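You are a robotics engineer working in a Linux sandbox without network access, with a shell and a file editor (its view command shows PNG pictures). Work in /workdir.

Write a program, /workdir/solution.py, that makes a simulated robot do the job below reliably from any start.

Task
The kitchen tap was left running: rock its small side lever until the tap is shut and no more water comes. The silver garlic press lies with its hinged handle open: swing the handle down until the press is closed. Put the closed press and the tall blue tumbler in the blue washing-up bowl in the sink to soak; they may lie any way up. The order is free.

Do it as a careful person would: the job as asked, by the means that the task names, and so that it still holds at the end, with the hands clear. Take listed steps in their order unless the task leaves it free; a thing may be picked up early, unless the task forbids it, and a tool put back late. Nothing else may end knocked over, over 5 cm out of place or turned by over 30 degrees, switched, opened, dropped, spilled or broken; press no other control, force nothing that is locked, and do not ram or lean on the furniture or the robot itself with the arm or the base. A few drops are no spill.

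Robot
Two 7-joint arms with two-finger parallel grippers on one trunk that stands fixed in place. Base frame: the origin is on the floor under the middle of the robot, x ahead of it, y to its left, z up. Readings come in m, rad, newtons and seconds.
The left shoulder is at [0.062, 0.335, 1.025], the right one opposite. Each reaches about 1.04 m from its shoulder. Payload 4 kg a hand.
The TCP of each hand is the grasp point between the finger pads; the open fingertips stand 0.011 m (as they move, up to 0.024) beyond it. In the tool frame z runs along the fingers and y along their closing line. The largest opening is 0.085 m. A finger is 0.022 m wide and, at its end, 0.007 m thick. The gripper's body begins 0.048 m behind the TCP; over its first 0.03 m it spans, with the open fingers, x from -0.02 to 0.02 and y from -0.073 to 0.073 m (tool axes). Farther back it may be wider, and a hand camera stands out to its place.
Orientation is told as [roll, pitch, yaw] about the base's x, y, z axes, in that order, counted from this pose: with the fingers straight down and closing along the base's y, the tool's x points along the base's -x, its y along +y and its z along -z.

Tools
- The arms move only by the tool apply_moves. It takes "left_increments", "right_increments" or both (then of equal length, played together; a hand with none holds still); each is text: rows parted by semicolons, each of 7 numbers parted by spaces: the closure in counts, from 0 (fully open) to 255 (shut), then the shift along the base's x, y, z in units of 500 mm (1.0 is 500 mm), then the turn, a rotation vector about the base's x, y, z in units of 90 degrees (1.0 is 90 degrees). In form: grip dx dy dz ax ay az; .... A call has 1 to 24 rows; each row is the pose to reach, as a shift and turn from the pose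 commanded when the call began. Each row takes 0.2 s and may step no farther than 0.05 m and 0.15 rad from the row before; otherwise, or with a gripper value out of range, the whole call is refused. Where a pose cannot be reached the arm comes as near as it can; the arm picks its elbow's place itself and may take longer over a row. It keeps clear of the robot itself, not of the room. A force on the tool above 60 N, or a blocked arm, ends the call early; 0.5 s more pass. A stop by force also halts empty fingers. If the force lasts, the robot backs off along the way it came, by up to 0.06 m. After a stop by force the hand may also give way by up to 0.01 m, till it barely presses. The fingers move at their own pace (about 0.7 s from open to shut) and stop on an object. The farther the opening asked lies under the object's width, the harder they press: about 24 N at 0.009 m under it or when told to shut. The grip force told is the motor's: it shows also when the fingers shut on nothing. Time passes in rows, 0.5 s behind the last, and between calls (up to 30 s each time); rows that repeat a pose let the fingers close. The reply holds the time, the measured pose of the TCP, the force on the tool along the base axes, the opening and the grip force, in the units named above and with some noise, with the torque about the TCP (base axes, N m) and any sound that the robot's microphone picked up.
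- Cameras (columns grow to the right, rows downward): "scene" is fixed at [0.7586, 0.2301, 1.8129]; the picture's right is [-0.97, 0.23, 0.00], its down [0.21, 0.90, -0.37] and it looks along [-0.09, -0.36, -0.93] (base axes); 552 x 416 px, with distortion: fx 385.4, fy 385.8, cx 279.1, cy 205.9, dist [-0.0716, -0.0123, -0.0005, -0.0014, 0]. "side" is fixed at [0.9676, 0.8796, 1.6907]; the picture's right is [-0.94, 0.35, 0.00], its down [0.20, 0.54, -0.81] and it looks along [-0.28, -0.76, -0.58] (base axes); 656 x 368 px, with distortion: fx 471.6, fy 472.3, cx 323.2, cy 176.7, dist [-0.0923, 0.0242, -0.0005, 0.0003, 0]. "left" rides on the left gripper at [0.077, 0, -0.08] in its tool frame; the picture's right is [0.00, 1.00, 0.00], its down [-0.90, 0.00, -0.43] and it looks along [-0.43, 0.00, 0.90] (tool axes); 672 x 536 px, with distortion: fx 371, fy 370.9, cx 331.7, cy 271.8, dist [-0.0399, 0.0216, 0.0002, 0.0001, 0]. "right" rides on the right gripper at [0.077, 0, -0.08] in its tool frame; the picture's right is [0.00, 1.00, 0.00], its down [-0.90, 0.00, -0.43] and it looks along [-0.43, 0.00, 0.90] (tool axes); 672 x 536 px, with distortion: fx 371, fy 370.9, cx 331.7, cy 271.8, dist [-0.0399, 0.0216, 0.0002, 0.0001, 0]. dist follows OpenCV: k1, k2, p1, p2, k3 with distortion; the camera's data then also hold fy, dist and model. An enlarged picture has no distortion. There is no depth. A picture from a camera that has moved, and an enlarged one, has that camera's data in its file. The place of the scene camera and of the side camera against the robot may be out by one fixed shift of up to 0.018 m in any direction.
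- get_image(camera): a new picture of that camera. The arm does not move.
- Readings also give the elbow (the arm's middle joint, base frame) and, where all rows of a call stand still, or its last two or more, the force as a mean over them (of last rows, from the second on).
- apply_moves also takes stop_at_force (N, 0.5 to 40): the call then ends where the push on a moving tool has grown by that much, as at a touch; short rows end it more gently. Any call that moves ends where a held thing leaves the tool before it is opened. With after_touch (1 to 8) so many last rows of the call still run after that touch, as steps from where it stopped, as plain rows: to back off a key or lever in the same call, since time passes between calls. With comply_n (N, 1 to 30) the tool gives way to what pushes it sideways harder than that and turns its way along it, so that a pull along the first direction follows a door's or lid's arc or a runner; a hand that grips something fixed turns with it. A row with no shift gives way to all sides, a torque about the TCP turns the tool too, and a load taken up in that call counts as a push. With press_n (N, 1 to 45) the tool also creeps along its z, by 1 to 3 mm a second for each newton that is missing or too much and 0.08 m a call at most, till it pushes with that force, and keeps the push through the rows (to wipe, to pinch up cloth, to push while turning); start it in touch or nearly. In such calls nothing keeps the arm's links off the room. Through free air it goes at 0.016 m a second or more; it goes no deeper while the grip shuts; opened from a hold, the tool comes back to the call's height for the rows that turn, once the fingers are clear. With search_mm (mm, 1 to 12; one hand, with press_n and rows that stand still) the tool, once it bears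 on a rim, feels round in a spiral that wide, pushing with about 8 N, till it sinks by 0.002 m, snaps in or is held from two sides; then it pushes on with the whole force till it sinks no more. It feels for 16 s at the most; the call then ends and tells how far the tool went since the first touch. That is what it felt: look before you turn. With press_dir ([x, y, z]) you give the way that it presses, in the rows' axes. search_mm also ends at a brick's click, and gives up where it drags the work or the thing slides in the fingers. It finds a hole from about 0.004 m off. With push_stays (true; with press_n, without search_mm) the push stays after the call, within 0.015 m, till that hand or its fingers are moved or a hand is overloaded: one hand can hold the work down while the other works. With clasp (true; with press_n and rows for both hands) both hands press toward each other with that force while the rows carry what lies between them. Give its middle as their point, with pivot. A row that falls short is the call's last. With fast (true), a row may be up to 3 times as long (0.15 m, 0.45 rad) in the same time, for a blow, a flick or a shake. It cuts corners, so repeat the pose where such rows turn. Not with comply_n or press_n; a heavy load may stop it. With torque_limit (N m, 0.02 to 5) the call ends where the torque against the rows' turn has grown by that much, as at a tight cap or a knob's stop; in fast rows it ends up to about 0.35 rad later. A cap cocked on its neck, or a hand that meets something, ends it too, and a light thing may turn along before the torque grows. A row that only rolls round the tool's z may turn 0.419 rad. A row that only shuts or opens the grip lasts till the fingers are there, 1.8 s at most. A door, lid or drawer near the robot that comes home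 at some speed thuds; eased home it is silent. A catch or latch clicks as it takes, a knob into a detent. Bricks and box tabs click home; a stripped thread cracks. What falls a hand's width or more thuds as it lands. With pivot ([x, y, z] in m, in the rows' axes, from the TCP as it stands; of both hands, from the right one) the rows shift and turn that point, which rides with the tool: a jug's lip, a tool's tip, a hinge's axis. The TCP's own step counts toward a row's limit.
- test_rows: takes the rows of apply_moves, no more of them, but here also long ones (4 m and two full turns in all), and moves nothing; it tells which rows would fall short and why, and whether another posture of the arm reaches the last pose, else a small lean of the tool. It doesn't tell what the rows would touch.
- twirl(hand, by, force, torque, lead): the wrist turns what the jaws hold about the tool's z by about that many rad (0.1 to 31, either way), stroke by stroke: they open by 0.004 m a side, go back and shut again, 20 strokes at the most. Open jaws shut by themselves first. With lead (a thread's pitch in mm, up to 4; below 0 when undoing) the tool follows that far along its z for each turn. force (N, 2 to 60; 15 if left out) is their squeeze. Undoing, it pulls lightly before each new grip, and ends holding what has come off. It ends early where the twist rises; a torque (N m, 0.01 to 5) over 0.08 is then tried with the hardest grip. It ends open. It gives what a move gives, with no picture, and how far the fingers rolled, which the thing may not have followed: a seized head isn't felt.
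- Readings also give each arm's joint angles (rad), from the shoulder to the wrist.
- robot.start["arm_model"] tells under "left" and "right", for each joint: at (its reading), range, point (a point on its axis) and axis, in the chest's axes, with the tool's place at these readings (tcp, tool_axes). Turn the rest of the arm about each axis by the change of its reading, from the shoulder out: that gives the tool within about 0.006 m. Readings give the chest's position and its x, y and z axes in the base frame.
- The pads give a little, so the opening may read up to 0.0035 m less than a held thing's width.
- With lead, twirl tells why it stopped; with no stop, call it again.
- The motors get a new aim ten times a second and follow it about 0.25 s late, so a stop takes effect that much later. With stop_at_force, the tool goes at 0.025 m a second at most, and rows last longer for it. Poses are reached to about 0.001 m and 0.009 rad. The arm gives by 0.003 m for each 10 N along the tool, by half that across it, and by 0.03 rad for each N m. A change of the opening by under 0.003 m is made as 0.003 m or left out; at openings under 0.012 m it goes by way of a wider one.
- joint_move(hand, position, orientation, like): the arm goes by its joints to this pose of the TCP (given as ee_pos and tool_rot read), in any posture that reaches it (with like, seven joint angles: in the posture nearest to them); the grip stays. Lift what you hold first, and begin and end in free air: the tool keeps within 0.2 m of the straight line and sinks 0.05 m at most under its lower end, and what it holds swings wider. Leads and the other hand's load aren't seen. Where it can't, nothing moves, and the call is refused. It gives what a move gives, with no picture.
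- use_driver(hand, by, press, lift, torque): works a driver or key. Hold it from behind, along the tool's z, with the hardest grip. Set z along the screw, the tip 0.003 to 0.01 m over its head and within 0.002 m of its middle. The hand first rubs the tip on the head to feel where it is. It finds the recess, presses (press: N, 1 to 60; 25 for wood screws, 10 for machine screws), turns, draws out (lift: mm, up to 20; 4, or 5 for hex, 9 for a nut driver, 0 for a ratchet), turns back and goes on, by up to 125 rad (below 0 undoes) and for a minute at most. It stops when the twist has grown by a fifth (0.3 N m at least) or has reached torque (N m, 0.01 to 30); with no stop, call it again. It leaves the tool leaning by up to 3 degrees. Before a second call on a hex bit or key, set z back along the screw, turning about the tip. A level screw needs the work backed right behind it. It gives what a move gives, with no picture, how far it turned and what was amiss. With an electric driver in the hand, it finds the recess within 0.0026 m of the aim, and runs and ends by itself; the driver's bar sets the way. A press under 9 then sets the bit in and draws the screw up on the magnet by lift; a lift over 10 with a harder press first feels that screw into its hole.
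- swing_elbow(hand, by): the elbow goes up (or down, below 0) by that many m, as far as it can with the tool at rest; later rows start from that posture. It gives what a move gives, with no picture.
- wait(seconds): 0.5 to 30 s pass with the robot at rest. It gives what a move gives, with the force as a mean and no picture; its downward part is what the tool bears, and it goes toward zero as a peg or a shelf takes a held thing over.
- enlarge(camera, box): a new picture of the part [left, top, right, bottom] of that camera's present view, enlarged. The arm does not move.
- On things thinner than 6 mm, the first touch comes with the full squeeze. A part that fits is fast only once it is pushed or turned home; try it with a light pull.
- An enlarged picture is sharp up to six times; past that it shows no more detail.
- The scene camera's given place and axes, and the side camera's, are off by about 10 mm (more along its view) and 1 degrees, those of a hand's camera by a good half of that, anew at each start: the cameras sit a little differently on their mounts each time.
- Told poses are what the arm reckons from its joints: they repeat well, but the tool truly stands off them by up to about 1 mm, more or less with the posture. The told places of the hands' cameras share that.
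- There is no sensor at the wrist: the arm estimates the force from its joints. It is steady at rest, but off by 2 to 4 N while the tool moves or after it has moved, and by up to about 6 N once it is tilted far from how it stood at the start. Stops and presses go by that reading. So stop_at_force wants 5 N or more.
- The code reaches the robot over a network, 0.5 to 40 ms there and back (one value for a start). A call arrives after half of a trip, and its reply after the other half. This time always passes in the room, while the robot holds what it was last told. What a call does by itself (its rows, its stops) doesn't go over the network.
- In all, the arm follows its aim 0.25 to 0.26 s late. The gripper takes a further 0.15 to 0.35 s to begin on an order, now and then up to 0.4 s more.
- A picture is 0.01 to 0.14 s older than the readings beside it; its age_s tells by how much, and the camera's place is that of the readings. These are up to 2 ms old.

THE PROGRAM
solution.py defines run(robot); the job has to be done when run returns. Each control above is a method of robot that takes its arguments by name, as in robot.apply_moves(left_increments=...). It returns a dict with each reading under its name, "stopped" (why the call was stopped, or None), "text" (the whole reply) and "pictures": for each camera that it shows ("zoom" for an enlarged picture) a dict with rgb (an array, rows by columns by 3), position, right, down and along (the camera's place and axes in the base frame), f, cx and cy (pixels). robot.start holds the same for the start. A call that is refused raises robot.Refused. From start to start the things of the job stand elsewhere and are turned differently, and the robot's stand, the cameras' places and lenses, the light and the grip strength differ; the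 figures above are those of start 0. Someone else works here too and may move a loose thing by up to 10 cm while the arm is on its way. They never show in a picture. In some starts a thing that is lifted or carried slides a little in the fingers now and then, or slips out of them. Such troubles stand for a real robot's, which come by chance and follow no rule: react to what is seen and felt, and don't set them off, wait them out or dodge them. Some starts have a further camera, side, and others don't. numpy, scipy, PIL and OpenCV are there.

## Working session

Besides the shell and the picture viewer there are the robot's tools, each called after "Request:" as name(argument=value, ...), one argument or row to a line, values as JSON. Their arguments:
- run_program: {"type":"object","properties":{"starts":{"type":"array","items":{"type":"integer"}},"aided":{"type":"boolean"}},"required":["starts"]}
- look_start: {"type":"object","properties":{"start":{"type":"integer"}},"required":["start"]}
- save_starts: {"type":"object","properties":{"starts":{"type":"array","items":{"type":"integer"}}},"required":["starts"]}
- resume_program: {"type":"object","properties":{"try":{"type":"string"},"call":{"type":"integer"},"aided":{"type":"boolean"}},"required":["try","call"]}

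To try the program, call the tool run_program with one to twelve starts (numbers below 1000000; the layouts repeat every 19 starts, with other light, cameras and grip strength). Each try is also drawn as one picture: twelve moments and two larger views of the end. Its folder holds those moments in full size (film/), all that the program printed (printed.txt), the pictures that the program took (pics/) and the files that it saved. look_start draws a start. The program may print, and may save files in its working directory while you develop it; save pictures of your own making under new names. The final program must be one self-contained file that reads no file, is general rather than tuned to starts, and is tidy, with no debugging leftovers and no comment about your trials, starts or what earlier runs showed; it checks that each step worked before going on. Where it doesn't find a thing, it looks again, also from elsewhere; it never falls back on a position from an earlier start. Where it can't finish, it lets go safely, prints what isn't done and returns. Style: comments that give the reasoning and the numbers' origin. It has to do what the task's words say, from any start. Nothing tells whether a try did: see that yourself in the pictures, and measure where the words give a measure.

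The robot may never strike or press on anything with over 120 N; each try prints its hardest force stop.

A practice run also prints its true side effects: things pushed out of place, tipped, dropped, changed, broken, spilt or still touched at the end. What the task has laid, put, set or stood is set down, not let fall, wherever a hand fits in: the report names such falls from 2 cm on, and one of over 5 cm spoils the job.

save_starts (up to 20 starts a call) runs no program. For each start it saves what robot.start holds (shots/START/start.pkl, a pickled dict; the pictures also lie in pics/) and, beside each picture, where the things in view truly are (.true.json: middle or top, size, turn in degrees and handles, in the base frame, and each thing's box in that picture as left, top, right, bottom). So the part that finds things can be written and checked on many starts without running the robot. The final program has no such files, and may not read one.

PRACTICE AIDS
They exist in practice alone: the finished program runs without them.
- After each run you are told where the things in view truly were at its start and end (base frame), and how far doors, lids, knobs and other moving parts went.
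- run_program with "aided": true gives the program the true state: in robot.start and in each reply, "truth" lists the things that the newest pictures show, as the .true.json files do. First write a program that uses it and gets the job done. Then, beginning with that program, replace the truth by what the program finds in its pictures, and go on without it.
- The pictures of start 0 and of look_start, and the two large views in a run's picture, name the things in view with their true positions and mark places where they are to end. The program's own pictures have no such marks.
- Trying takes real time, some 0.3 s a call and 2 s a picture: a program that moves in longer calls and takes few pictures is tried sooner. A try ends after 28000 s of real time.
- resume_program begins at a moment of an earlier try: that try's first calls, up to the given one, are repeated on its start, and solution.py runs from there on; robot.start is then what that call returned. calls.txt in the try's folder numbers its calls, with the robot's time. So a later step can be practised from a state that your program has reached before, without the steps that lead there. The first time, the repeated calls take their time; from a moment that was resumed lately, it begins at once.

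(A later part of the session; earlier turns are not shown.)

Request:
run_program(
  starts=[51,52,53,54,55,56,57,1001,1002,1003,1004,1005],
  aided=false,
)

```text
start 51: the program ran to its end; ended at 689 s after 259 calls; force stops 0; side effects: none; picture: runs/025_start51/film.png
truly, at the start (base frame, m): kitchen tap middle [0.948, -0.101, 0.965], turned to 14.0 degrees (shut 0.0, open 40.0); garlic press handle middle [0.57, -0.284, 0.988], turned to 59.9 degrees (shut 0.0, open 115.0); garlic press middle [0.588, -0.334, 0.916], turned 20.0 degrees; washing-up bowl middle [0.785, 0.065, 0.798], turned 180.0 degrees; tall tumbler middle [0.511, 0.446, 1.003], turned 125.0 degrees; floral tea towel middle [0.585, -0.522, 1.213], its own corners [[0.584, -0.535, 1.485], [0.655, -0.552, 1.194], [0.596, -0.524, 0.989], [0.491, -0.556, 1.106]], 11% lying open; small pot holder middle [0.576, -0.544, 1.361], its own corners [[0.575, -0.545, 1.424], [0.522, -0.529, 1.361], [0.577, -0.541, 1.301], [0.631, -0.542, 1.363]], 34% lying open
truly, at the end (base frame, m): kitchen tap middle [0.942, -0.101, 0.958], turned to -0.0 degrees (shut 0.0, open 40.0); garlic press handle middle [0.777, 0.057, 0.764], turned to -0.0 degrees (shut 0.0, open 115.0); garlic press middle [0.788, 0.064, 0.751], turned 119.0 degrees; washing-up bowl middle [0.785, 0.065, 0.798], turned 180.0 degrees; tall tumbler middle [0.777, 0.07, 0.803], turned 177.0 degrees; floral tea towel middle [0.585, -0.522, 1.213], its own corners [[0.584, -0.535, 1.485], [0.655, -0.552, 1.194], [0.596, -0.524, 0.989], [0.491, -0.556, 1.106]], 11% lying open; small pot holder middle [0.576, -0.544, 1.361], its own corners [[0.575, -0.545, 1.424], [0.522, -0.529, 1.361], [0.577, -0.541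, 1.301], [0.631, -0.542, 1.363]], 34% lying open; mug middle [0.717, 0.48, 0.952], turned 140.0 degrees; pot holder middle [0.769, -0.532, 1.402], its own corners [[0.769, -0.535, 1.487], [0.708, -0.506, 1.397], [0.772, -0.548, 1.323], [0.821, -0.493, 1.397]], 40% lying open; sponge middle [0.799, -0.381, 1.008]
truly, parts that move: kitchen tap turns from 0 (shut) to 40 (open) degrees: 14 at the start, -0 to 14 on the way, -0 at the end; garlic press handle turns from 0 (shut) to 115 (open) degrees: 59.9 at the start, -0 to 59.9 on the way, -0 at the end; hand soap bottle pump slides from 0 (shut) to 14 (open) mm: -0 at the start, -0 to -0 on the way, -0 at the end; dish soap bottle pump slides from 0 (shut) to 14 (open) mm: -0 at the start, -0 to -0 on the way, -0 at the end

start 52: the program ran to its end; ended at 428 s after 179 calls; force stops 0; side effects: none; picture: runs/025_start52/film.png
truly, at the start (base frame, m): kitchen tap middle [0.948, -0.101, 0.965], turned to 14.0 degrees (shut 0.0, open 40.0); garlic press handle middle [0.546, -0.223, 0.988], turned to 59.9 degrees (shut 0.0, open 115.0); garlic press middle [0.575, -0.267, 0.916], turned 33.0 degrees; washing-up bowl middle [0.785, 0.065, 0.798], turned 180.0 degrees; tall tumbler middle [0.543, 0.459, 1.003], turned 114.0 degrees; floral tea towel middle [0.585, -0.522, 1.213], its own corners [[0.584, -0.535, 1.485], [0.655, -0.552, 1.194], [0.596, -0.524, 0.989], [0.491, -0.556, 1.106]], 11% lying open
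truly, at the end (base frame, m): kitchen tap middle [0.942, -0.101, 0.958], turned to -0.0 degrees (shut 0.0, open 40.0); garlic press handle middle [0.77, 0.059, 0.764], turned to -0.0 degrees (shut 0.0, open 115.0); garlic press middle [0.781, 0.065, 0.751], turned 118.0 degrees; washing-up bowl middle [0.785, 0.065, 0.798], turned 180.0 degrees; tall tumbler middle [0.78, 0.07, 0.803], turned 176.0 degrees; floral tea towel middle [0.585, -0.522, 1.213], its own corners [[0.584, -0.535, 1.485], [0.655, -0.552, 1.194], [0.596, -0.524, 0.989], [0.491, -0.556, 1.106]], 11% lying open; marker pen middle [0.427, -0.702, 1.239], turned -90.0 degrees; mug middle [0.717, 0.48, 0.952], turned 140.0 degrees; sponge middle [0.798, -0.382, 1.008]
truly, parts that move: kitchen tap turns from 0 (shut) to 40 (open) degrees: 14 at the start, -0 to 14 on the way, -0 at the end; garlic press handle turns from 0 (shut) to 115 (open) degrees: 59.9 at the start, -0 to 59.9 on the way, -0 at the end; hand soap bottle pump slides from 0 (shut) to 14 (open) mm: -0 at the start, -0 to -0 on the way, -0 at the end; dish soap bottle pump slides from 0 (shut) to 14 (open) mm: -0 at the start, -0 to -0 on the way, -0 at the end

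start 53: the program ran to its end; ended at 390 s after 168 calls; force stops 0; side effects: none; picture: runs/025_start53/film.png
truly, at the start (base frame, m): kitchen tap middle [0.948, -0.201, 0.965], turned to 14.0 degrees (shut 0.0, open 40.0); garlic press handle middle [0.583, -0.458, 0.988], turned to 59.9 degrees (shut 0.0, open 115.0); garlic press middle [0.54, -0.428, 0.916], turned -125.0 degrees; washing-up bowl middle [0.785, -0.035, 0.798], turned 180.0 degrees; tall tumbler middle [0.553, 0.423, 1.003], turned 148.0 degrees; floral tea towel middle [0.585, -0.622, 1.213], its own corners [[0.584, -0.635, 1.485], [0.655, -0.652, 1.194], [0.596, -0.624, 0.989], [0.491, -0.656, 1.106]], 11% lying open; small pot holder middle [0.576, -0.644, 1.361], its own corners [[0.575, -0.645, 1.424], [0.522, -0.629, 1.361], [0.577, -0.641, 1.301], [0.631, -0.642, 1.363]], 34% lying open; sponge middle [0.798, -0.482, 1.008]; dish paste tub middle [0.825, -0.393, 0.965], turned 180.0 degrees; soap block middle [0.8, -0.467, 0.949], turned 180.0 degrees
truly, at the end (base frame, m): kitchen tap middle [0.942, -0.201, 0.958], turned to -0.0 degrees (shut 0.0, open 40.0); garlic press handle middle [0.784, -0.025, 0.764], turned to -0.0 degrees (shut 0.0, open 115.0); garlic press middle [0.772, -0.03, 0.751], turned -67.0 degrees; washing-up bowl middle [0.785, -0.035, 0.798], turned 180.0 degrees; tall tumbler middle [0.78, -0.033, 0.803], turned 149.0 degrees; floral tea towel middle [0.585, -0.622, 1.213], its own corners [[0.584, -0.635, 1.485], [0.655, -0.652, 1.194], [0.596, -0.624, 0.989], [0.491, -0.656, 1.106]], 11% lying open; small pot holder middle [0.576, -0.644, 1.361], its own corners [[0.575, -0.645, 1.424], [0.522, -0.629, 1.361], [0.577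, -0.641, 1.301], [0.631, -0.642, 1.363]], 34% lying open; mug middle [0.717, 0.38, 0.952], turned 140.0 degrees
truly, parts that move: kitchen tap turns from 0 (shut) to 40 (open) degrees: 14 at the start, -0 to 14 on the way, -0 at the end; garlic press handle turns from 0 (shut) to 115 (open) degrees: 59.9 at the start, -0 to 59.9 on the way, -0 at the end; hand soap bottle pump slides from 0 (shut) to 14 (open) mm: -0 at the start, -0 to -0 on the way, -0 at the end; dish soap bottle pump slides from 0 (shut) to 14 (open) mm: -0 at the start, -0 to -0 on the way, -0 at the end

start 54: the program ran to its end; ended at 365 s after 156 calls; force stops 0; side effects: none; picture: runs/025_start54/film.png
truly, at the start (base frame, m): kitchen tap middle [0.948, -0.101, 0.965], turned to 14.0 degrees (shut 0.0, open 40.0); garlic press handle middle [0.562, -0.222, 0.988], turned to 59.9 degrees (shut 0.0, open 115.0); garlic press middle [0.614, -0.211, 0.916], turned 102.0 degrees; washing-up bowl middle [0.785, 0.065, 0.798], turned 180.0 degrees; tall tumbler middle [0.531, 0.435, 1.003], turned -89.0 degrees; floral tea towel middle [0.585, -0.521, 1.213], its own corners [[0.584, -0.535, 1.485], [0.655, -0.552, 1.194], [0.596, -0.524, 0.989], [0.491, -0.556, 1.106]], 11% lying open; sponge middle [0.798, -0.381, 1.008]
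truly, at the end (base frame, m): kitchen tap middle [0.942, -0.101, 0.958], turned to -0.0 degrees (shut 0.0, open 40.0); garlic press handle middle [0.776, 0.056, 0.764], turned to -0.0 degrees (shut 0.0, open 115.0); garlic press middle [0.787, 0.063, 0.751], turned 119.0 degrees; washing-up bowl middle [0.785, 0.065, 0.798], turned -180.0 degrees; tall tumbler middle [0.783, 0.062, 0.801], turned 148.0 degrees; floral tea towel middle [0.585, -0.521, 1.213], its own corners [[0.584, -0.535, 1.485], [0.655, -0.552, 1.194], [0.596, -0.524, 0.989], [0.491, -0.556, 1.106]], 11% lying open; marker pen middle [0.427, -0.702, 1.239], turned -90.0 degrees; magnetic list board middle [0.431, -0.702, 1.21], turned -90.0 degrees; mug middle [0.717, 0.481, 0.952], turned 140.0 degrees; pot holder middle [0.769, -0.531, 1.402], its own corners [[0.77, -0.535, 1.487], [0.708, -0.506, 1.397], [0.772, -0.547, 1.323], [0.821, -0.492, 1.397]], 40% lying open; sponge middle [0.798, -0.381, 1.008]
truly, parts that move: kitchen tap turns from 0 (shut) to 40 (open) degrees: 14 at the start, -0 to 14 on the way, -0 at the end; garlic press handle turns from 0 (shut) to 115 (open) degrees: 59.9 at the start, -0 to 59.9 on the way, -0 at the end; hand soap bottle pump slides from 0 (shut) to 14 (open) mm: -0 at the start, -0 to -0 on the way, -0 at the end; dish soap bottle pump slides from 0 (shut) to 14 (open) mm: -0 at the start, -0 to -0 on the way, -0 at the end; sink cupboard door turns from 0 (shut) to 95 (open) degrees: 0 at the start, 0 to 0 on the way, 0 at the end

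start 55: the program ran to its end; ended at 424 s after 178 calls; force stops 0; side effects: none; picture: runs/025_start55/film.png
truly, at the start (base frame, m): kitchen tap middle [0.948, -0.101, 0.965], turned to 14.0 degrees (shut 0.0, open 40.0); garlic press handle middle [0.519, -0.263, 0.988], turned to 59.9 degrees (shut 0.0, open 115.0); garlic press middle [0.516, -0.315, 0.916], turned -3.0 degrees; washing-up bowl middle [0.785, 0.065, 0.798], turned 180.0 degrees; tall tumbler middle [0.543, 0.385, 1.003], turned -15.0 degrees; floral tea towel middle [0.585, -0.522, 1.213], its own corners [[0.584, -0.535, 1.485], [0.655, -0.552, 1.194], [0.596, -0.524, 0.989], [0.491, -0.556, 1.106]], 11% lying open; small pot holder middle [0.576, -0.544, 1.361], its own corners [[0.575, -0.545, 1.424], [0.522, -0.529, 1.361], [0.577, -0.541, 1.301], [0.631, -0.542, 1.363]], 34% lying open
truly, at the end (base frame, m): kitchen tap middle [0.942, -0.101, 0.958], turned to -0.0 degrees (shut 0.0, open 40.0); garlic press handle middle [0.771, 0.057, 0.764], turned to -0.0 degrees (shut 0.0, open 115.0); garlic press middle [0.783, 0.063, 0.751], turned 119.0 degrees; washing-up bowl middle [0.785, 0.065, 0.798], turned 180.0 degrees; tall tumbler middle [0.782, 0.067, 0.802], turned -36.0 degrees; floral tea towel middle [0.585, -0.522, 1.213], its own corners [[0.584, -0.535, 1.485], [0.655, -0.552, 1.194], [0.596, -0.524, 0.989], [0.491, -0.556, 1.106]], 11% lying open; small pot holder middle [0.576, -0.544, 1.361], its own corners [[0.575, -0.545, 1.424], [0.522, -0.529, 1.361], [0.577, -0.541, 1.301], [0.631, -0.542, 1.363]], 34% lying open; mug middle [0.717, 0.48, 0.952], turned 140.0 degrees; pot holder middle [0.769, -0.532, 1.402], its own corners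 [[0.769, -0.535, 1.487], [0.708, -0.506, 1.397], [0.772, -0.548, 1.323], [0.821, -0.493, 1.397]], 40% lying open; sponge middle [0.798, -0.382, 1.008]
truly, parts that move: kitchen tap turns from 0 (shut) to 40 (open) degrees: 14 at the start, -0 to 14 on the way, -0 at the end; garlic press handle turns from 0 (shut) to 115 (open) degrees: 59.9 at the start, -0 to 59.9 on the way, -0 at the end; hand soap bottle pump slides from 0 (shut) to 14 (open) mm: -0 at the start, -0 to -0 on the way, -0 at the end; dish soap bottle pump slides from 0 (shut) to 14 (open) mm: -0 at the start, -0 to -0 on the way, -0 at the end

start 56: the program ran to its end; ended at 495 s after 194 calls; force stops 0; side effects: none; picture: runs/025_start56/film.png
truly, at the start (base frame, m): kitchen tap middle [0.948, -0.201, 0.965], turned to 14.0 degrees (shut 0.0, open 40.0); garlic press handle middle [0.648, -0.295, 0.987], turned to 59.5 degrees (shut 0.0, open 115.0); garlic press middle [0.652, -0.347, 0.916], turned 4.0 degrees; washing-up bowl middle [0.785, -0.035, 0.798], turned 180.0 degrees; tall tumbler middle [0.562, 0.149, 1.003], turned 88.0 degrees
truly, at the end (base frame, m): kitchen tap middle [0.942, -0.201, 0.958], turned to -0.0 degrees (shut 0.0, open 40.0); garlic press handle middle [0.771, -0.043, 0.764], turned to -0.0 degrees (shut 0.0, open 115.0); garlic press middle [0.783, -0.038, 0.751], turned 112.0 degrees; washing-up bowl middle [0.785, -0.035, 0.798], turned 180.0 degrees; tall tumbler middle [0.785, -0.036, 0.803], turned 169.0 degrees; floral tea towel middle [0.585, -0.622, 1.213], its own corners [[0.584, -0.635, 1.485], [0.655, -0.652, 1.194], [0.596, -0.624, 0.989], [0.491, -0.656, 1.106]], 11% lying open; small pot holder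 middle [0.576, -0.644, 1.361], its own corners [[0.575, -0.645, 1.424], [0.522, -0.629, 1.361], [0.577, -0.641, 1.301], [0.631, -0.642, 1.363]], 34% lying open; mug middle [0.717, 0.38, 0.952], turned 140.0 degrees
truly, parts that move: kitchen tap turns from 0 (shut) to 40 (open) degrees: 14 at the start, -0 to 14 on the way, -0 at the end; garlic press handle turns from 0 (shut) to 115 (open) degrees: 59.5 at the start, -0 to 59.5 on the way, -0 at the end; hand soap bottle pump slides from 0 (shut) to 14 (open) mm: -0 at the start, -0 to -0 on the way, -0 at the end; dish soap bottle pump slides from 0 (shut) to 14 (open) mm: -0 at the start, -0 to -0 on the way, -0 at the end; sink cupboard door turns from 0 (shut) to 95 (open) degrees: 0 at the start, 0 to 0 on the way, 0 at the end

start 57: the program ran to its end; ended at 419 s after 171 calls; force stops 0; side effects: none; picture: runs/025_start57/film.png
truly, at the start (base frame, m): kitchen tap middle [0.948, -0.101, 0.965], turned to 14.0 degrees (shut 0.0, open 40.0); garlic press handle middle [0.587, -0.25, 0.988], turned to 59.9 degrees (shut 0.0, open 115.0); garlic press middle [0.549, -0.286, 0.916], turned -47.0 degrees; washing-up bowl middle [0.785, 0.065, 0.798], turned 180.0 degrees; tall tumbler middle [0.548, 0.212, 1.003], turned 176.0 degrees; floral tea towel middle [0.585, -0.522, 1.213], its own corners [[0.584, -0.535, 1.485], [0.655, -0.552, 1.194], [0.596, -0.524, 0.989], [0.491, -0.556, 1.106]], 11% lying open
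truly, at the end (base frame, m): kitchen tap middle [0.942, -0.101, 0.958], turned to -0.0 degrees (shut 0.0, open 40.0); garlic press handle middle [0.773, 0.057, 0.764], turned to -0.0 degrees (shut 0.0, open 115.0); garlic press middle [0.785, 0.063, 0.751], turned 118.0 degrees; washing-up bowl middle [0.785, 0.065, 0.798], turned 180.0 degrees; tall tumbler middle [0.78, 0.065, 0.803], turned -6.0 degrees; floral tea towel middle [0.585, -0.522, 1.213], its own corners [[0.584, -0.535, 1.485], [0.655, -0.552, 1.194], [0.596, -0.524, 0.989], [0.491, -0.556, 1.106]], 11% lying open; pot holder middle [0.769, -0.532, 1.402], its own corners [[0.769, -0.535, 1.487], [0.708, -0.506, 1.397], [0.772, -0.548, 1.323], [0.821, -0.493, 1.397]], 40% lying open; sponge middle [0.798, -0.382, 1.008]
truly, parts that move: kitchen tap turns from 0 (shut) to 40 (open) degrees: 14 at the start, -0 to 14 on the way, -0 at the end; garlic press handle turns from 0 (shut) to 115 (open) degrees: 59.9 at the start, -0 to 59.9 on the way, -0 at the end; hand soap bottle pump slides from 0 (shut) to 14 (open) mm: -0 at the start, -0 to -0 on the way, -0 at the end; dish soap bottle pump slides from 0 (shut) to 14 (open) mm: -0 at the start, -0 to -0 on the way, -0 at the end

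start 1001: the program ran to its end; ended at 391 s after 165 calls; force stops 0; side effects: none; picture: runs/025_start1001/film.png
truly, at the start (base frame, m): kitchen tap middle [0.948, -0.101, 0.965], turned to 14.0 degrees (shut 0.0, open 40.0); garlic press handle middle [0.57, -0.284, 0.988], turned to 59.9 degrees (shut 0.0, open 115.0); garlic press middle [0.588, -0.334, 0.916], turned 20.0 degrees; washing-up bowl middle [0.785, 0.065, 0.798], turned 180.0 degrees; tall tumbler middle [0.511, 0.446, 1.003], turned 125.0 degrees; floral tea towel middle [0.585, -0.522, 1.213], its own corners [[0.584, -0.535, 1.485], [0.655, -0.552, 1.194], [0.596, -0.524, 0.989], [0.491, -0.556, 1.106]], 11% lying open; small pot holder middle [0.576, -0.544, 1.361], its own corners [[0.575, -0.545, 1.424], [0.522, -0.529, 1.361], [0.577, -0.541, 1.301], [0.631, -0.542, 1.363]], 34% lying open; magnetic list board middle [0.43, -0.702, 1.21], turned -90.0 degrees; marker pen middle [0.427, -0.702, 1.239], turned -90.0 degrees
truly, at the end (base frame, m): kitchen tap middle [0.942, -0.101, 0.958], turned to -0.0 degrees (shut 0.0, open 40.0); garlic press handle middle [0.784, 0.052, 0.764], turned to -0.0 degrees (shut 0.0, open 115.0); garlic press middle [0.795, 0.059, 0.751], turned 118.0 degrees; washing-up bowl middle [0.785, 0.065, 0.798], turned 180.0 degrees; tall tumbler middle [0.774, 0.068, 0.802], turned 175.0 degrees; floral tea towel middle [0.585, -0.522, 1.213], its own corners [[0.584, -0.535, 1.485], [0.655, -0.552, 1.194], [0.596, -0.524, 0.989], [0.491, -0.556, 1.106]], 11% lying open; small pot holder middle [0.576, -0.544, 1.361], its own corners [[0.575, -0.545, 1.424], [0.522, -0.529, 1.361], [0.577, -0.541, 1.301], [0.631, -0.542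, 1.363]], 34% lying open; marker pen middle [0.427, -0.702, 1.239], turned -90.0 degrees; magnetic list board middle [0.43, -0.702, 1.21], turned -90.0 degrees; mug middle [0.717, 0.48, 0.952], turned 140.0 degrees; pot holder middle [0.769, -0.532, 1.402], its own corners [[0.769, -0.535, 1.487], [0.708, -0.506, 1.397], [0.772, -0.548, 1.323], [0.821, -0.493, 1.397]], 40% lying open; sponge middle [0.798, -0.382, 1.008]
truly, parts that move: kitchen tap turns from 0 (shut) to 40 (open) degrees: 14 at the start, -0 to 14 on the way, -0 at the end; garlic press handle turns from 0 (shut) to 115 (open) degrees: 59.9 at the start, -0 to 59.9 on the way, -0 at the end; hand soap bottle pump slides from 0 (shut) to 14 (open) mm: -0 at the start, -0 to -0 on the way, -0 at the end; dish soap bottle pump slides from 0 (shut) to 14 (open) mm: -0 at the start, -0 to -0 on the way, -0 at the end

start 1002: the program ran to its end; ended at 377 s after 160 calls; force stops 0; side effects: none; picture: runs/025_start1002/film.png
truly, at the start (base frame, m): kitchen tap middle [0.948, -0.101, 0.965], turned to 14.0 degrees (shut 0.0, open 40.0); garlic press handle middle [0.546, -0.223, 0.988], turned to 59.9 degrees (shut 0.0, open 115.0); garlic press middle [0.575, -0.267, 0.916], turned 33.0 degrees; washing-up bowl middle [0.785, 0.065, 0.798], turned 180.0 degrees; tall tumbler middle [0.543, 0.459, 1.003], turned 114.0 degrees; floral tea towel middle [0.585, -0.522, 1.213], its own corners [[0.584, -0.535, 1.485], [0.655, -0.552, 1.194], [0.596, -0.524, 0.989], [0.491, -0.556, 1.106]], 11% lying open; small pot holder middle [0.576, -0.544, 1.361], its own corners [[0.575, -0.545, 1.424], [0.522, -0.529, 1.361], [0.577, -0.541, 1.301], [0.631, -0.542, 1.363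]], 34% lying open
truly, at the end (base frame, m): kitchen tap middle [0.942, -0.101, 0.958], turned to -0.0 degrees (shut 0.0, open 40.0); garlic press handle middle [0.772, 0.059, 0.764], turned to -0.0 degrees (shut 0.0, open 115.0); garlic press middle [0.784, 0.065, 0.751], turned 119.0 degrees; washing-up bowl middle [0.785, 0.065, 0.798], turned 180.0 degrees; tall tumbler middle [0.782, 0.067, 0.803], turned 176.0 degrees; floral tea towel middle [0.585, -0.522, 1.213], its own corners [[0.584, -0.535, 1.485], [0.655, -0.552, 1.194], [0.596, -0.524, 0.989], [0.491, -0.556, 1.106]], 11% lying open; small pot holder middle [0.576, -0.544, 1.361], its own corners [[0.575, -0.545, 1.424], [0.522, -0.529, 1.361], [0.577, -0.541, 1.301], [0.631, -0.542, 1.363]], 34% lying open; mug middle [0.717, 0.48, 0.952], turned 140.0 degrees; pot holder middle [0.769, -0.532, 1.402], its own corners [[0.769, -0.535, 1.487], [0.708, -0.506, 1.397], [0.772, -0.548, 1.323], [0.821, -0.493, 1.397]], 40% lying open; sponge middle [0.798, -0.382, 1.008]
truly, parts that move: kitchen tap turns from 0 (shut) to 40 (open) degrees: 14 at the start, -0 to 14 on the way, -0 at the end; garlic press handle turns from 0 (shut) to 115 (open) degrees: 59.9 at the start, -0 to 59.9 on the way, -0 at the end; hand soap bottle pump slides from 0 (shut) to 14 (open) mm: -0 at the start, -0 to -0 on the way, -0 at the end; dish soap bottle pump slides from 0 (shut) to 14 (open) mm: -0 at the start, -0 to -0 on the way, -0 at the end

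start 1003: the program ran to its end; ended at 391 s after 164 calls; force stops 0; side effects: none; picture: runs/025_start1003/film.png
truly, at the start (base frame, m): kitchen tap middle [0.948, -0.201, 0.965], turned to 14.0 degrees (shut 0.0, open 40.0); garlic press handle middle [0.583, -0.458, 0.988], turned to 59.9 degrees (shut 0.0, open 115.0); garlic press middle [0.54, -0.428, 0.916], turned -125.0 degrees; washing-up bowl middle [0.785, -0.035, 0.798], turned 180.0 degrees; tall tumbler middle [0.553, 0.423, 1.003], turned 148.0 degrees; floral tea towel middle [0.585, -0.622, 1.213], its own corners [[0.584, -0.635, 1.485], [0.655, -0.652, 1.194], [0.596, -0.624, 0.989], [0.491, -0.656, 1.106]], 11% lying open; small pot holder middle [0.576, -0.644, 1.361], its own corners [[0.575, -0.645, 1.424], [0.522, -0.629, 1.361], [0.577, -0.641, 1.301], [0.631, -0.642, 1.363]], 34% lying open
truly, at the end (base frame, m): kitchen tap middle [0.942, -0.201, 0.958], turned to -0.0 degrees (shut 0.0, open 40.0); garlic press handle middle [0.792, -0.041, 0.764], turned to -0.0 degrees (shut 0.0, open 115.0); garlic press middle [0.78, -0.046, 0.751], turned -68.0 degrees; washing-up bowl middle [0.785, -0.035, 0.798], turned 180.0 degrees; tall tumbler middle [0.783, -0.035, 0.803], turned 136.0 degrees; floral tea towel middle [0.585, -0.622, 1.213], its own corners [[0.584, -0.635, 1.485], [0.655, -0.652, 1.194], [0.596, -0.624, 0.989], [0.491, -0.656, 1.106]], 11% lying open; small pot holder middle [0.576, -0.644, 1.361], its own corners [[0.575, -0.645, 1.424], [0.522, -0.629, 1.361], [0.577, -0.641, 1.301], [0.631, -0.642, 1.363]], 34% lying open; mug middle [0.717, 0.38, 0.952], turned 140.0 degrees
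truly, parts that move: kitchen tap turns from 0 (shut) to 40 (open) degrees: 14 at the start, -0 to 14 on the way, -0 at the end; garlic press handle turns from 0 (shut) to 115 (open) degrees: 59.9 at the start, -0 to 59.9 on the way, -0 at the end; hand soap bottle pump slides from 0 (shut) to 14 (open) mm: -0 at the start, -0 to -0 on the way, -0 at the end; dish soap bottle pump slides from 0 (shut) to 14 (open) mm: -0 at the start, -0 to -0 on the way, -0 at the end

start 1004: the program ran to its end; ended at 363 s after 156 calls; force stops 0; side effects: none; picture: runs/025_start1004/film.png
truly, at the start (base frame, m): kitchen tap middle [0.948, -0.101, 0.965], turned to 14.0 degrees (shut 0.0, open 40.0); garlic press handle middle [0.562, -0.222, 0.988], turned to 59.9 degrees (shut 0.0, open 115.0); garlic press middle [0.614, -0.211, 0.916], turned 102.0 degrees; washing-up bowl middle [0.785, 0.065, 0.798], turned 180.0 degrees; tall tumbler middle [0.531, 0.435, 1.003], turned -89.0 degrees; floral tea towel middle [0.585, -0.521, 1.213], its own corners [[0.584, -0.535, 1.485], [0.655, -0.552, 1.194], [0.596, -0.524, 0.989], [0.491, -0.556, 1.106]], 11% lying open; small pot holder middle [0.576, -0.543, 1.361], its own corners [[0.575, -0.545, 1.424], [0.522, -0.529, 1.361], [0.577, -0.541, 1.301], [0.632, -0.542, 1.363]], 34% lying open
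truly, at the end (base frame, m): kitchen tap middle [0.942, -0.101, 0.958], turned to -0.0 degrees (shut 0.0, open 40.0); garlic press handle middle [0.773, 0.057, 0.764], turned to -0.0 degrees (shut 0.0, open 115.0); garlic press middle [0.784, 0.064, 0.751], turned 119.0 degrees; washing-up bowl middle [0.785, 0.065, 0.798], turned -180.0 degrees; tall tumbler middle [0.782, 0.065, 0.801], turned 149.0 degrees; floral tea towel middle [0.585, -0.521, 1.213], its own corners [[0.584, -0.535, 1.485], [0.655, -0.552, 1.194], [0.596, -0.524, 0.989], [0.491, -0.556, 1.106]], 11% lying open; small pot holder middle [0.576, -0.543, 1.361], its own corners [[0.575, -0.545, 1.424], [0.522, -0.529, 1.361], [0.577, -0.541, 1.301], [0.632, -0.542, 1.363]], 34% lying open; mug middle [0.717, 0.481, 0.952], turned 140.0 degrees; pot holder middle [0.769, -0.531, 1.402], its own corners [[0.77, -0.535, 1.487], [0.708, -0.506, 1.397], [0.772, -0.547, 1.323], [0.821, -0.492, 1.397]], 40% lying open; sponge middle [0.798, -0.381, 1.008]
truly, parts that move: kitchen tap turns from 0 (shut) to 40 (open) degrees: 14 at the start, -0 to 14 on the way, -0 at the end; garlic press handle turns from 0 (shut) to 115 (open) degrees: 59.9 at the start, -0 to 59.9 on the way, -0 at the end; hand soap bottle pump slides from 0 (shut) to 14 (open) mm: -0 at the start, -0 to -0 on the way, -0 at the end; dish soap bottle pump slides from 0 (shut) to 14 (open) mm: -0 at the start, -0 to -0 on the way, -0 at the end; sink cupboard door turns from 0 (shut) to 95 (open) degrees: 0 at the start, 0 to 0 on the way, 0 at the end

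start 1005: the program ran to its end; ended at 381 s after 162 calls; force stops 0; side effects: none; picture: runs/025_start1005/film.png
truly, at the start (base frame, m): kitchen tap middle [0.948, -0.101, 0.965], turned to 14.0 degrees (shut 0.0, open 40.0); garlic press handle middle [0.519, -0.263, 0.988], turned to 59.9 degrees (shut 0.0, open 115.0); garlic press middle [0.516, -0.315, 0.916], turned -3.0 degrees; washing-up bowl middle [0.785, 0.065, 0.798], turned 180.0 degrees; tall tumbler middle [0.543, 0.385, 1.003], turned -15.0 degrees; floral tea towel middle [0.585, -0.522, 1.213], its own corners [[0.584, -0.535, 1.485], [0.655, -0.552, 1.194], [0.596, -0.524, 0.989], [0.491, -0.556, 1.106]], 11% lying open; small pot holder middle [0.576, -0.544, 1.361], its own corners [[0.575, -0.545, 1.424], [0.522, -0.529, 1.361], [0.577, -0.541, 1.301], [0.631, -0.542, 1.363]], 34% lying open
truly, at the end (base frame, m): kitchen tap middle [0.942, -0.101, 0.958], turned to -0.0 degrees (shut 0.0, open 40.0); garlic press handle middle [0.771, 0.057, 0.764], turned to -0.0 degrees (shut 0.0, open 115.0); garlic press middle [0.783, 0.063, 0.751], turned 119.0 degrees; washing-up bowl middle [0.785, 0.065, 0.798], turned 180.0 degrees; tall tumbler middle [0.78, 0.066, 0.802], turned -52.0 degrees; floral tea towel middle [0.585, -0.522, 1.213], its own corners [[0.584, -0.535, 1.485], [0.655, -0.552, 1.194], [0.596, -0.524, 0.989], [0.491, -0.556, 1.106]], 11% lying open; small pot holder middle [0.576, -0.544, 1.361], its own corners [[0.575, -0.545, 1.424], [0.522, -0.529, 1.361], [0.577, -0.541, 1.301], [0.631, -0.542, 1.363]], 34% lying open; picture magnet middle [0.435, -0.635, 1.446], turned -90.0 degrees; marker pen middle [0.427, -0.702, 1.239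], turned -90.0 degrees; magnetic list board middle [0.43, -0.702, 1.21], turned -90.0 degrees; mug middle [0.717, 0.48, 0.952], turned 140.0 degrees; pot holder middle [0.769, -0.532, 1.402], its own corners [[0.769, -0.535, 1.487], [0.708, -0.506, 1.397], [0.772, -0.548, 1.323], [0.821, -0.493, 1.397]], 40% lying open; sponge middle [0.798, -0.382, 1.008]
truly, parts that move: kitchen tap turns from 0 (shut) to 40 (open) degrees: 14 at the start, -0 to 14 on the way, -0 at the end; garlic press handle turns from 0 (shut) to 115 (open) degrees: 59.9 at the start, -0 to 59.9 on the way, -0 at the end; hand soap bottle pump slides from 0 (shut) to 14 (open) mm: -0 at the start, -0 to -0 on the way, -0 at the end; dish soap bottle pump slides from 0 (shut) to 14 (open) mm: -0 at the start, -0 to -0 on the way, -0 at the end; sink cupboard door turns from 0 (shut) to 95 (open) degrees: 0 at the start, 0 to 0 on the way, 0 at the end
```

```bash
cd /workdir; md5sum solution.py final_v1.py; ls runs | tail -15; ls runs/025_start51; wc -l runs/025_start5*/calls.txt runs/025_start100*/calls.txt; head -c 1500 runs/025_start51/calls.txt
```

```text
eeffc52363c77ef25a108eedb00c034e  solution.py
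eeffc52363c77ef25a108eedb00c034e  final_v1.py
024_start48
024_start49
024_start50
025_start1001
025_start1002
025_start1003
025_start1004
025_start1005
025_start51
025_start52
025_start53
025_start54
025_start55
025_start56
025_start57
calls.txt
film
film.png
pics
printed.txt
solution.py
  259 runs/025_start51/calls.txt
  179 runs/025_start52/calls.txt
  168 runs/025_start53/calls.txt
  156 runs/025_start54/calls.txt
  178 runs/025_start55/calls.txt
  194 runs/025_start56/calls.txt
  171 runs/025_start57/calls.txt
  165 runs/025_start1001/calls.txt
  160 runs/025_start1002/calls.txt
  164 runs/025_start1003/calls.txt
  156 runs/025_start1004/calls.txt
  162 runs/025_start1005/calls.txt
 2112 total
1 8.0 s joint_move
2 16.2 s joint_move
3 16.2 s get_image
4 20.9 s joint_move
5 20.9 s get_image
6 26.1 s joint_move
7 26.1 s get_image
8 31.5 s joint_move
9 32.6 s joint_move
10 32.6 s get_image
11 37.5 s joint_move
12 37.5 s get_image
13 46.0 s joint_move
14 46.0 s get_image
15 48.6 s apply_moves
16 52.9 s joint_move
17 52.9 s get_image
18 58.1 s joint_move
19 58.1 s get_image
20 66.9 s joint_move
21 66.9 s get_image
22 73.0 s joint_move
23 74.9 s apply_moves
24 78.0 s joint_move
25 78.1 s get_image
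26 79.8 s apply_moves
27 81.9 s apply_moves
28 85.8 s apply_moves
29 87.5 s apply_moves
30 88.6 s apply_moves
31 91.0 s apply_moves
32 91.0 s get_image
33 94.2 s joint_move
34 95.1 s apply_moves
35 97.6 s joint_move
36 97.6 s get_image
37 105.9 s joint_move
38 105.9 s get_image
39 115.5 s joint_move
40 115.5 s get_image
41 126.0 s apply_moves
42 132.2 s joint_move
43 132.2 s get_image
44 134.1 s apply_moves
45 134.1 s get_image
46 135.9 s apply_moves
47 135.9 s get_image
48 143.8 s apply_moves
49 145.8 s apply_moves
50 146.7 s apply_moves
51 154.1 s joint_move
52 154.2 s get_image
53 162.2 s joint_move
54 162.2 s get_image
55 170.9 s joint_move
56 170.9 s get_image
57 181.8 s apply_moves
58 186.8 s joint_move
59 186.8 s get_image
60 189.3 s apply_moves
61 189.3 s get_image
62 191.2 s apply_moves
63 191.2 s get_image
64 193.0 s apply_moves
65 193.0 s get_image
66 194.6 s apply_moves
67 194.6 s get_image
68 196.9 s apply_moves
69 196.9 s get_image
70 197.8 s apply_moves
71 199.3 s
```

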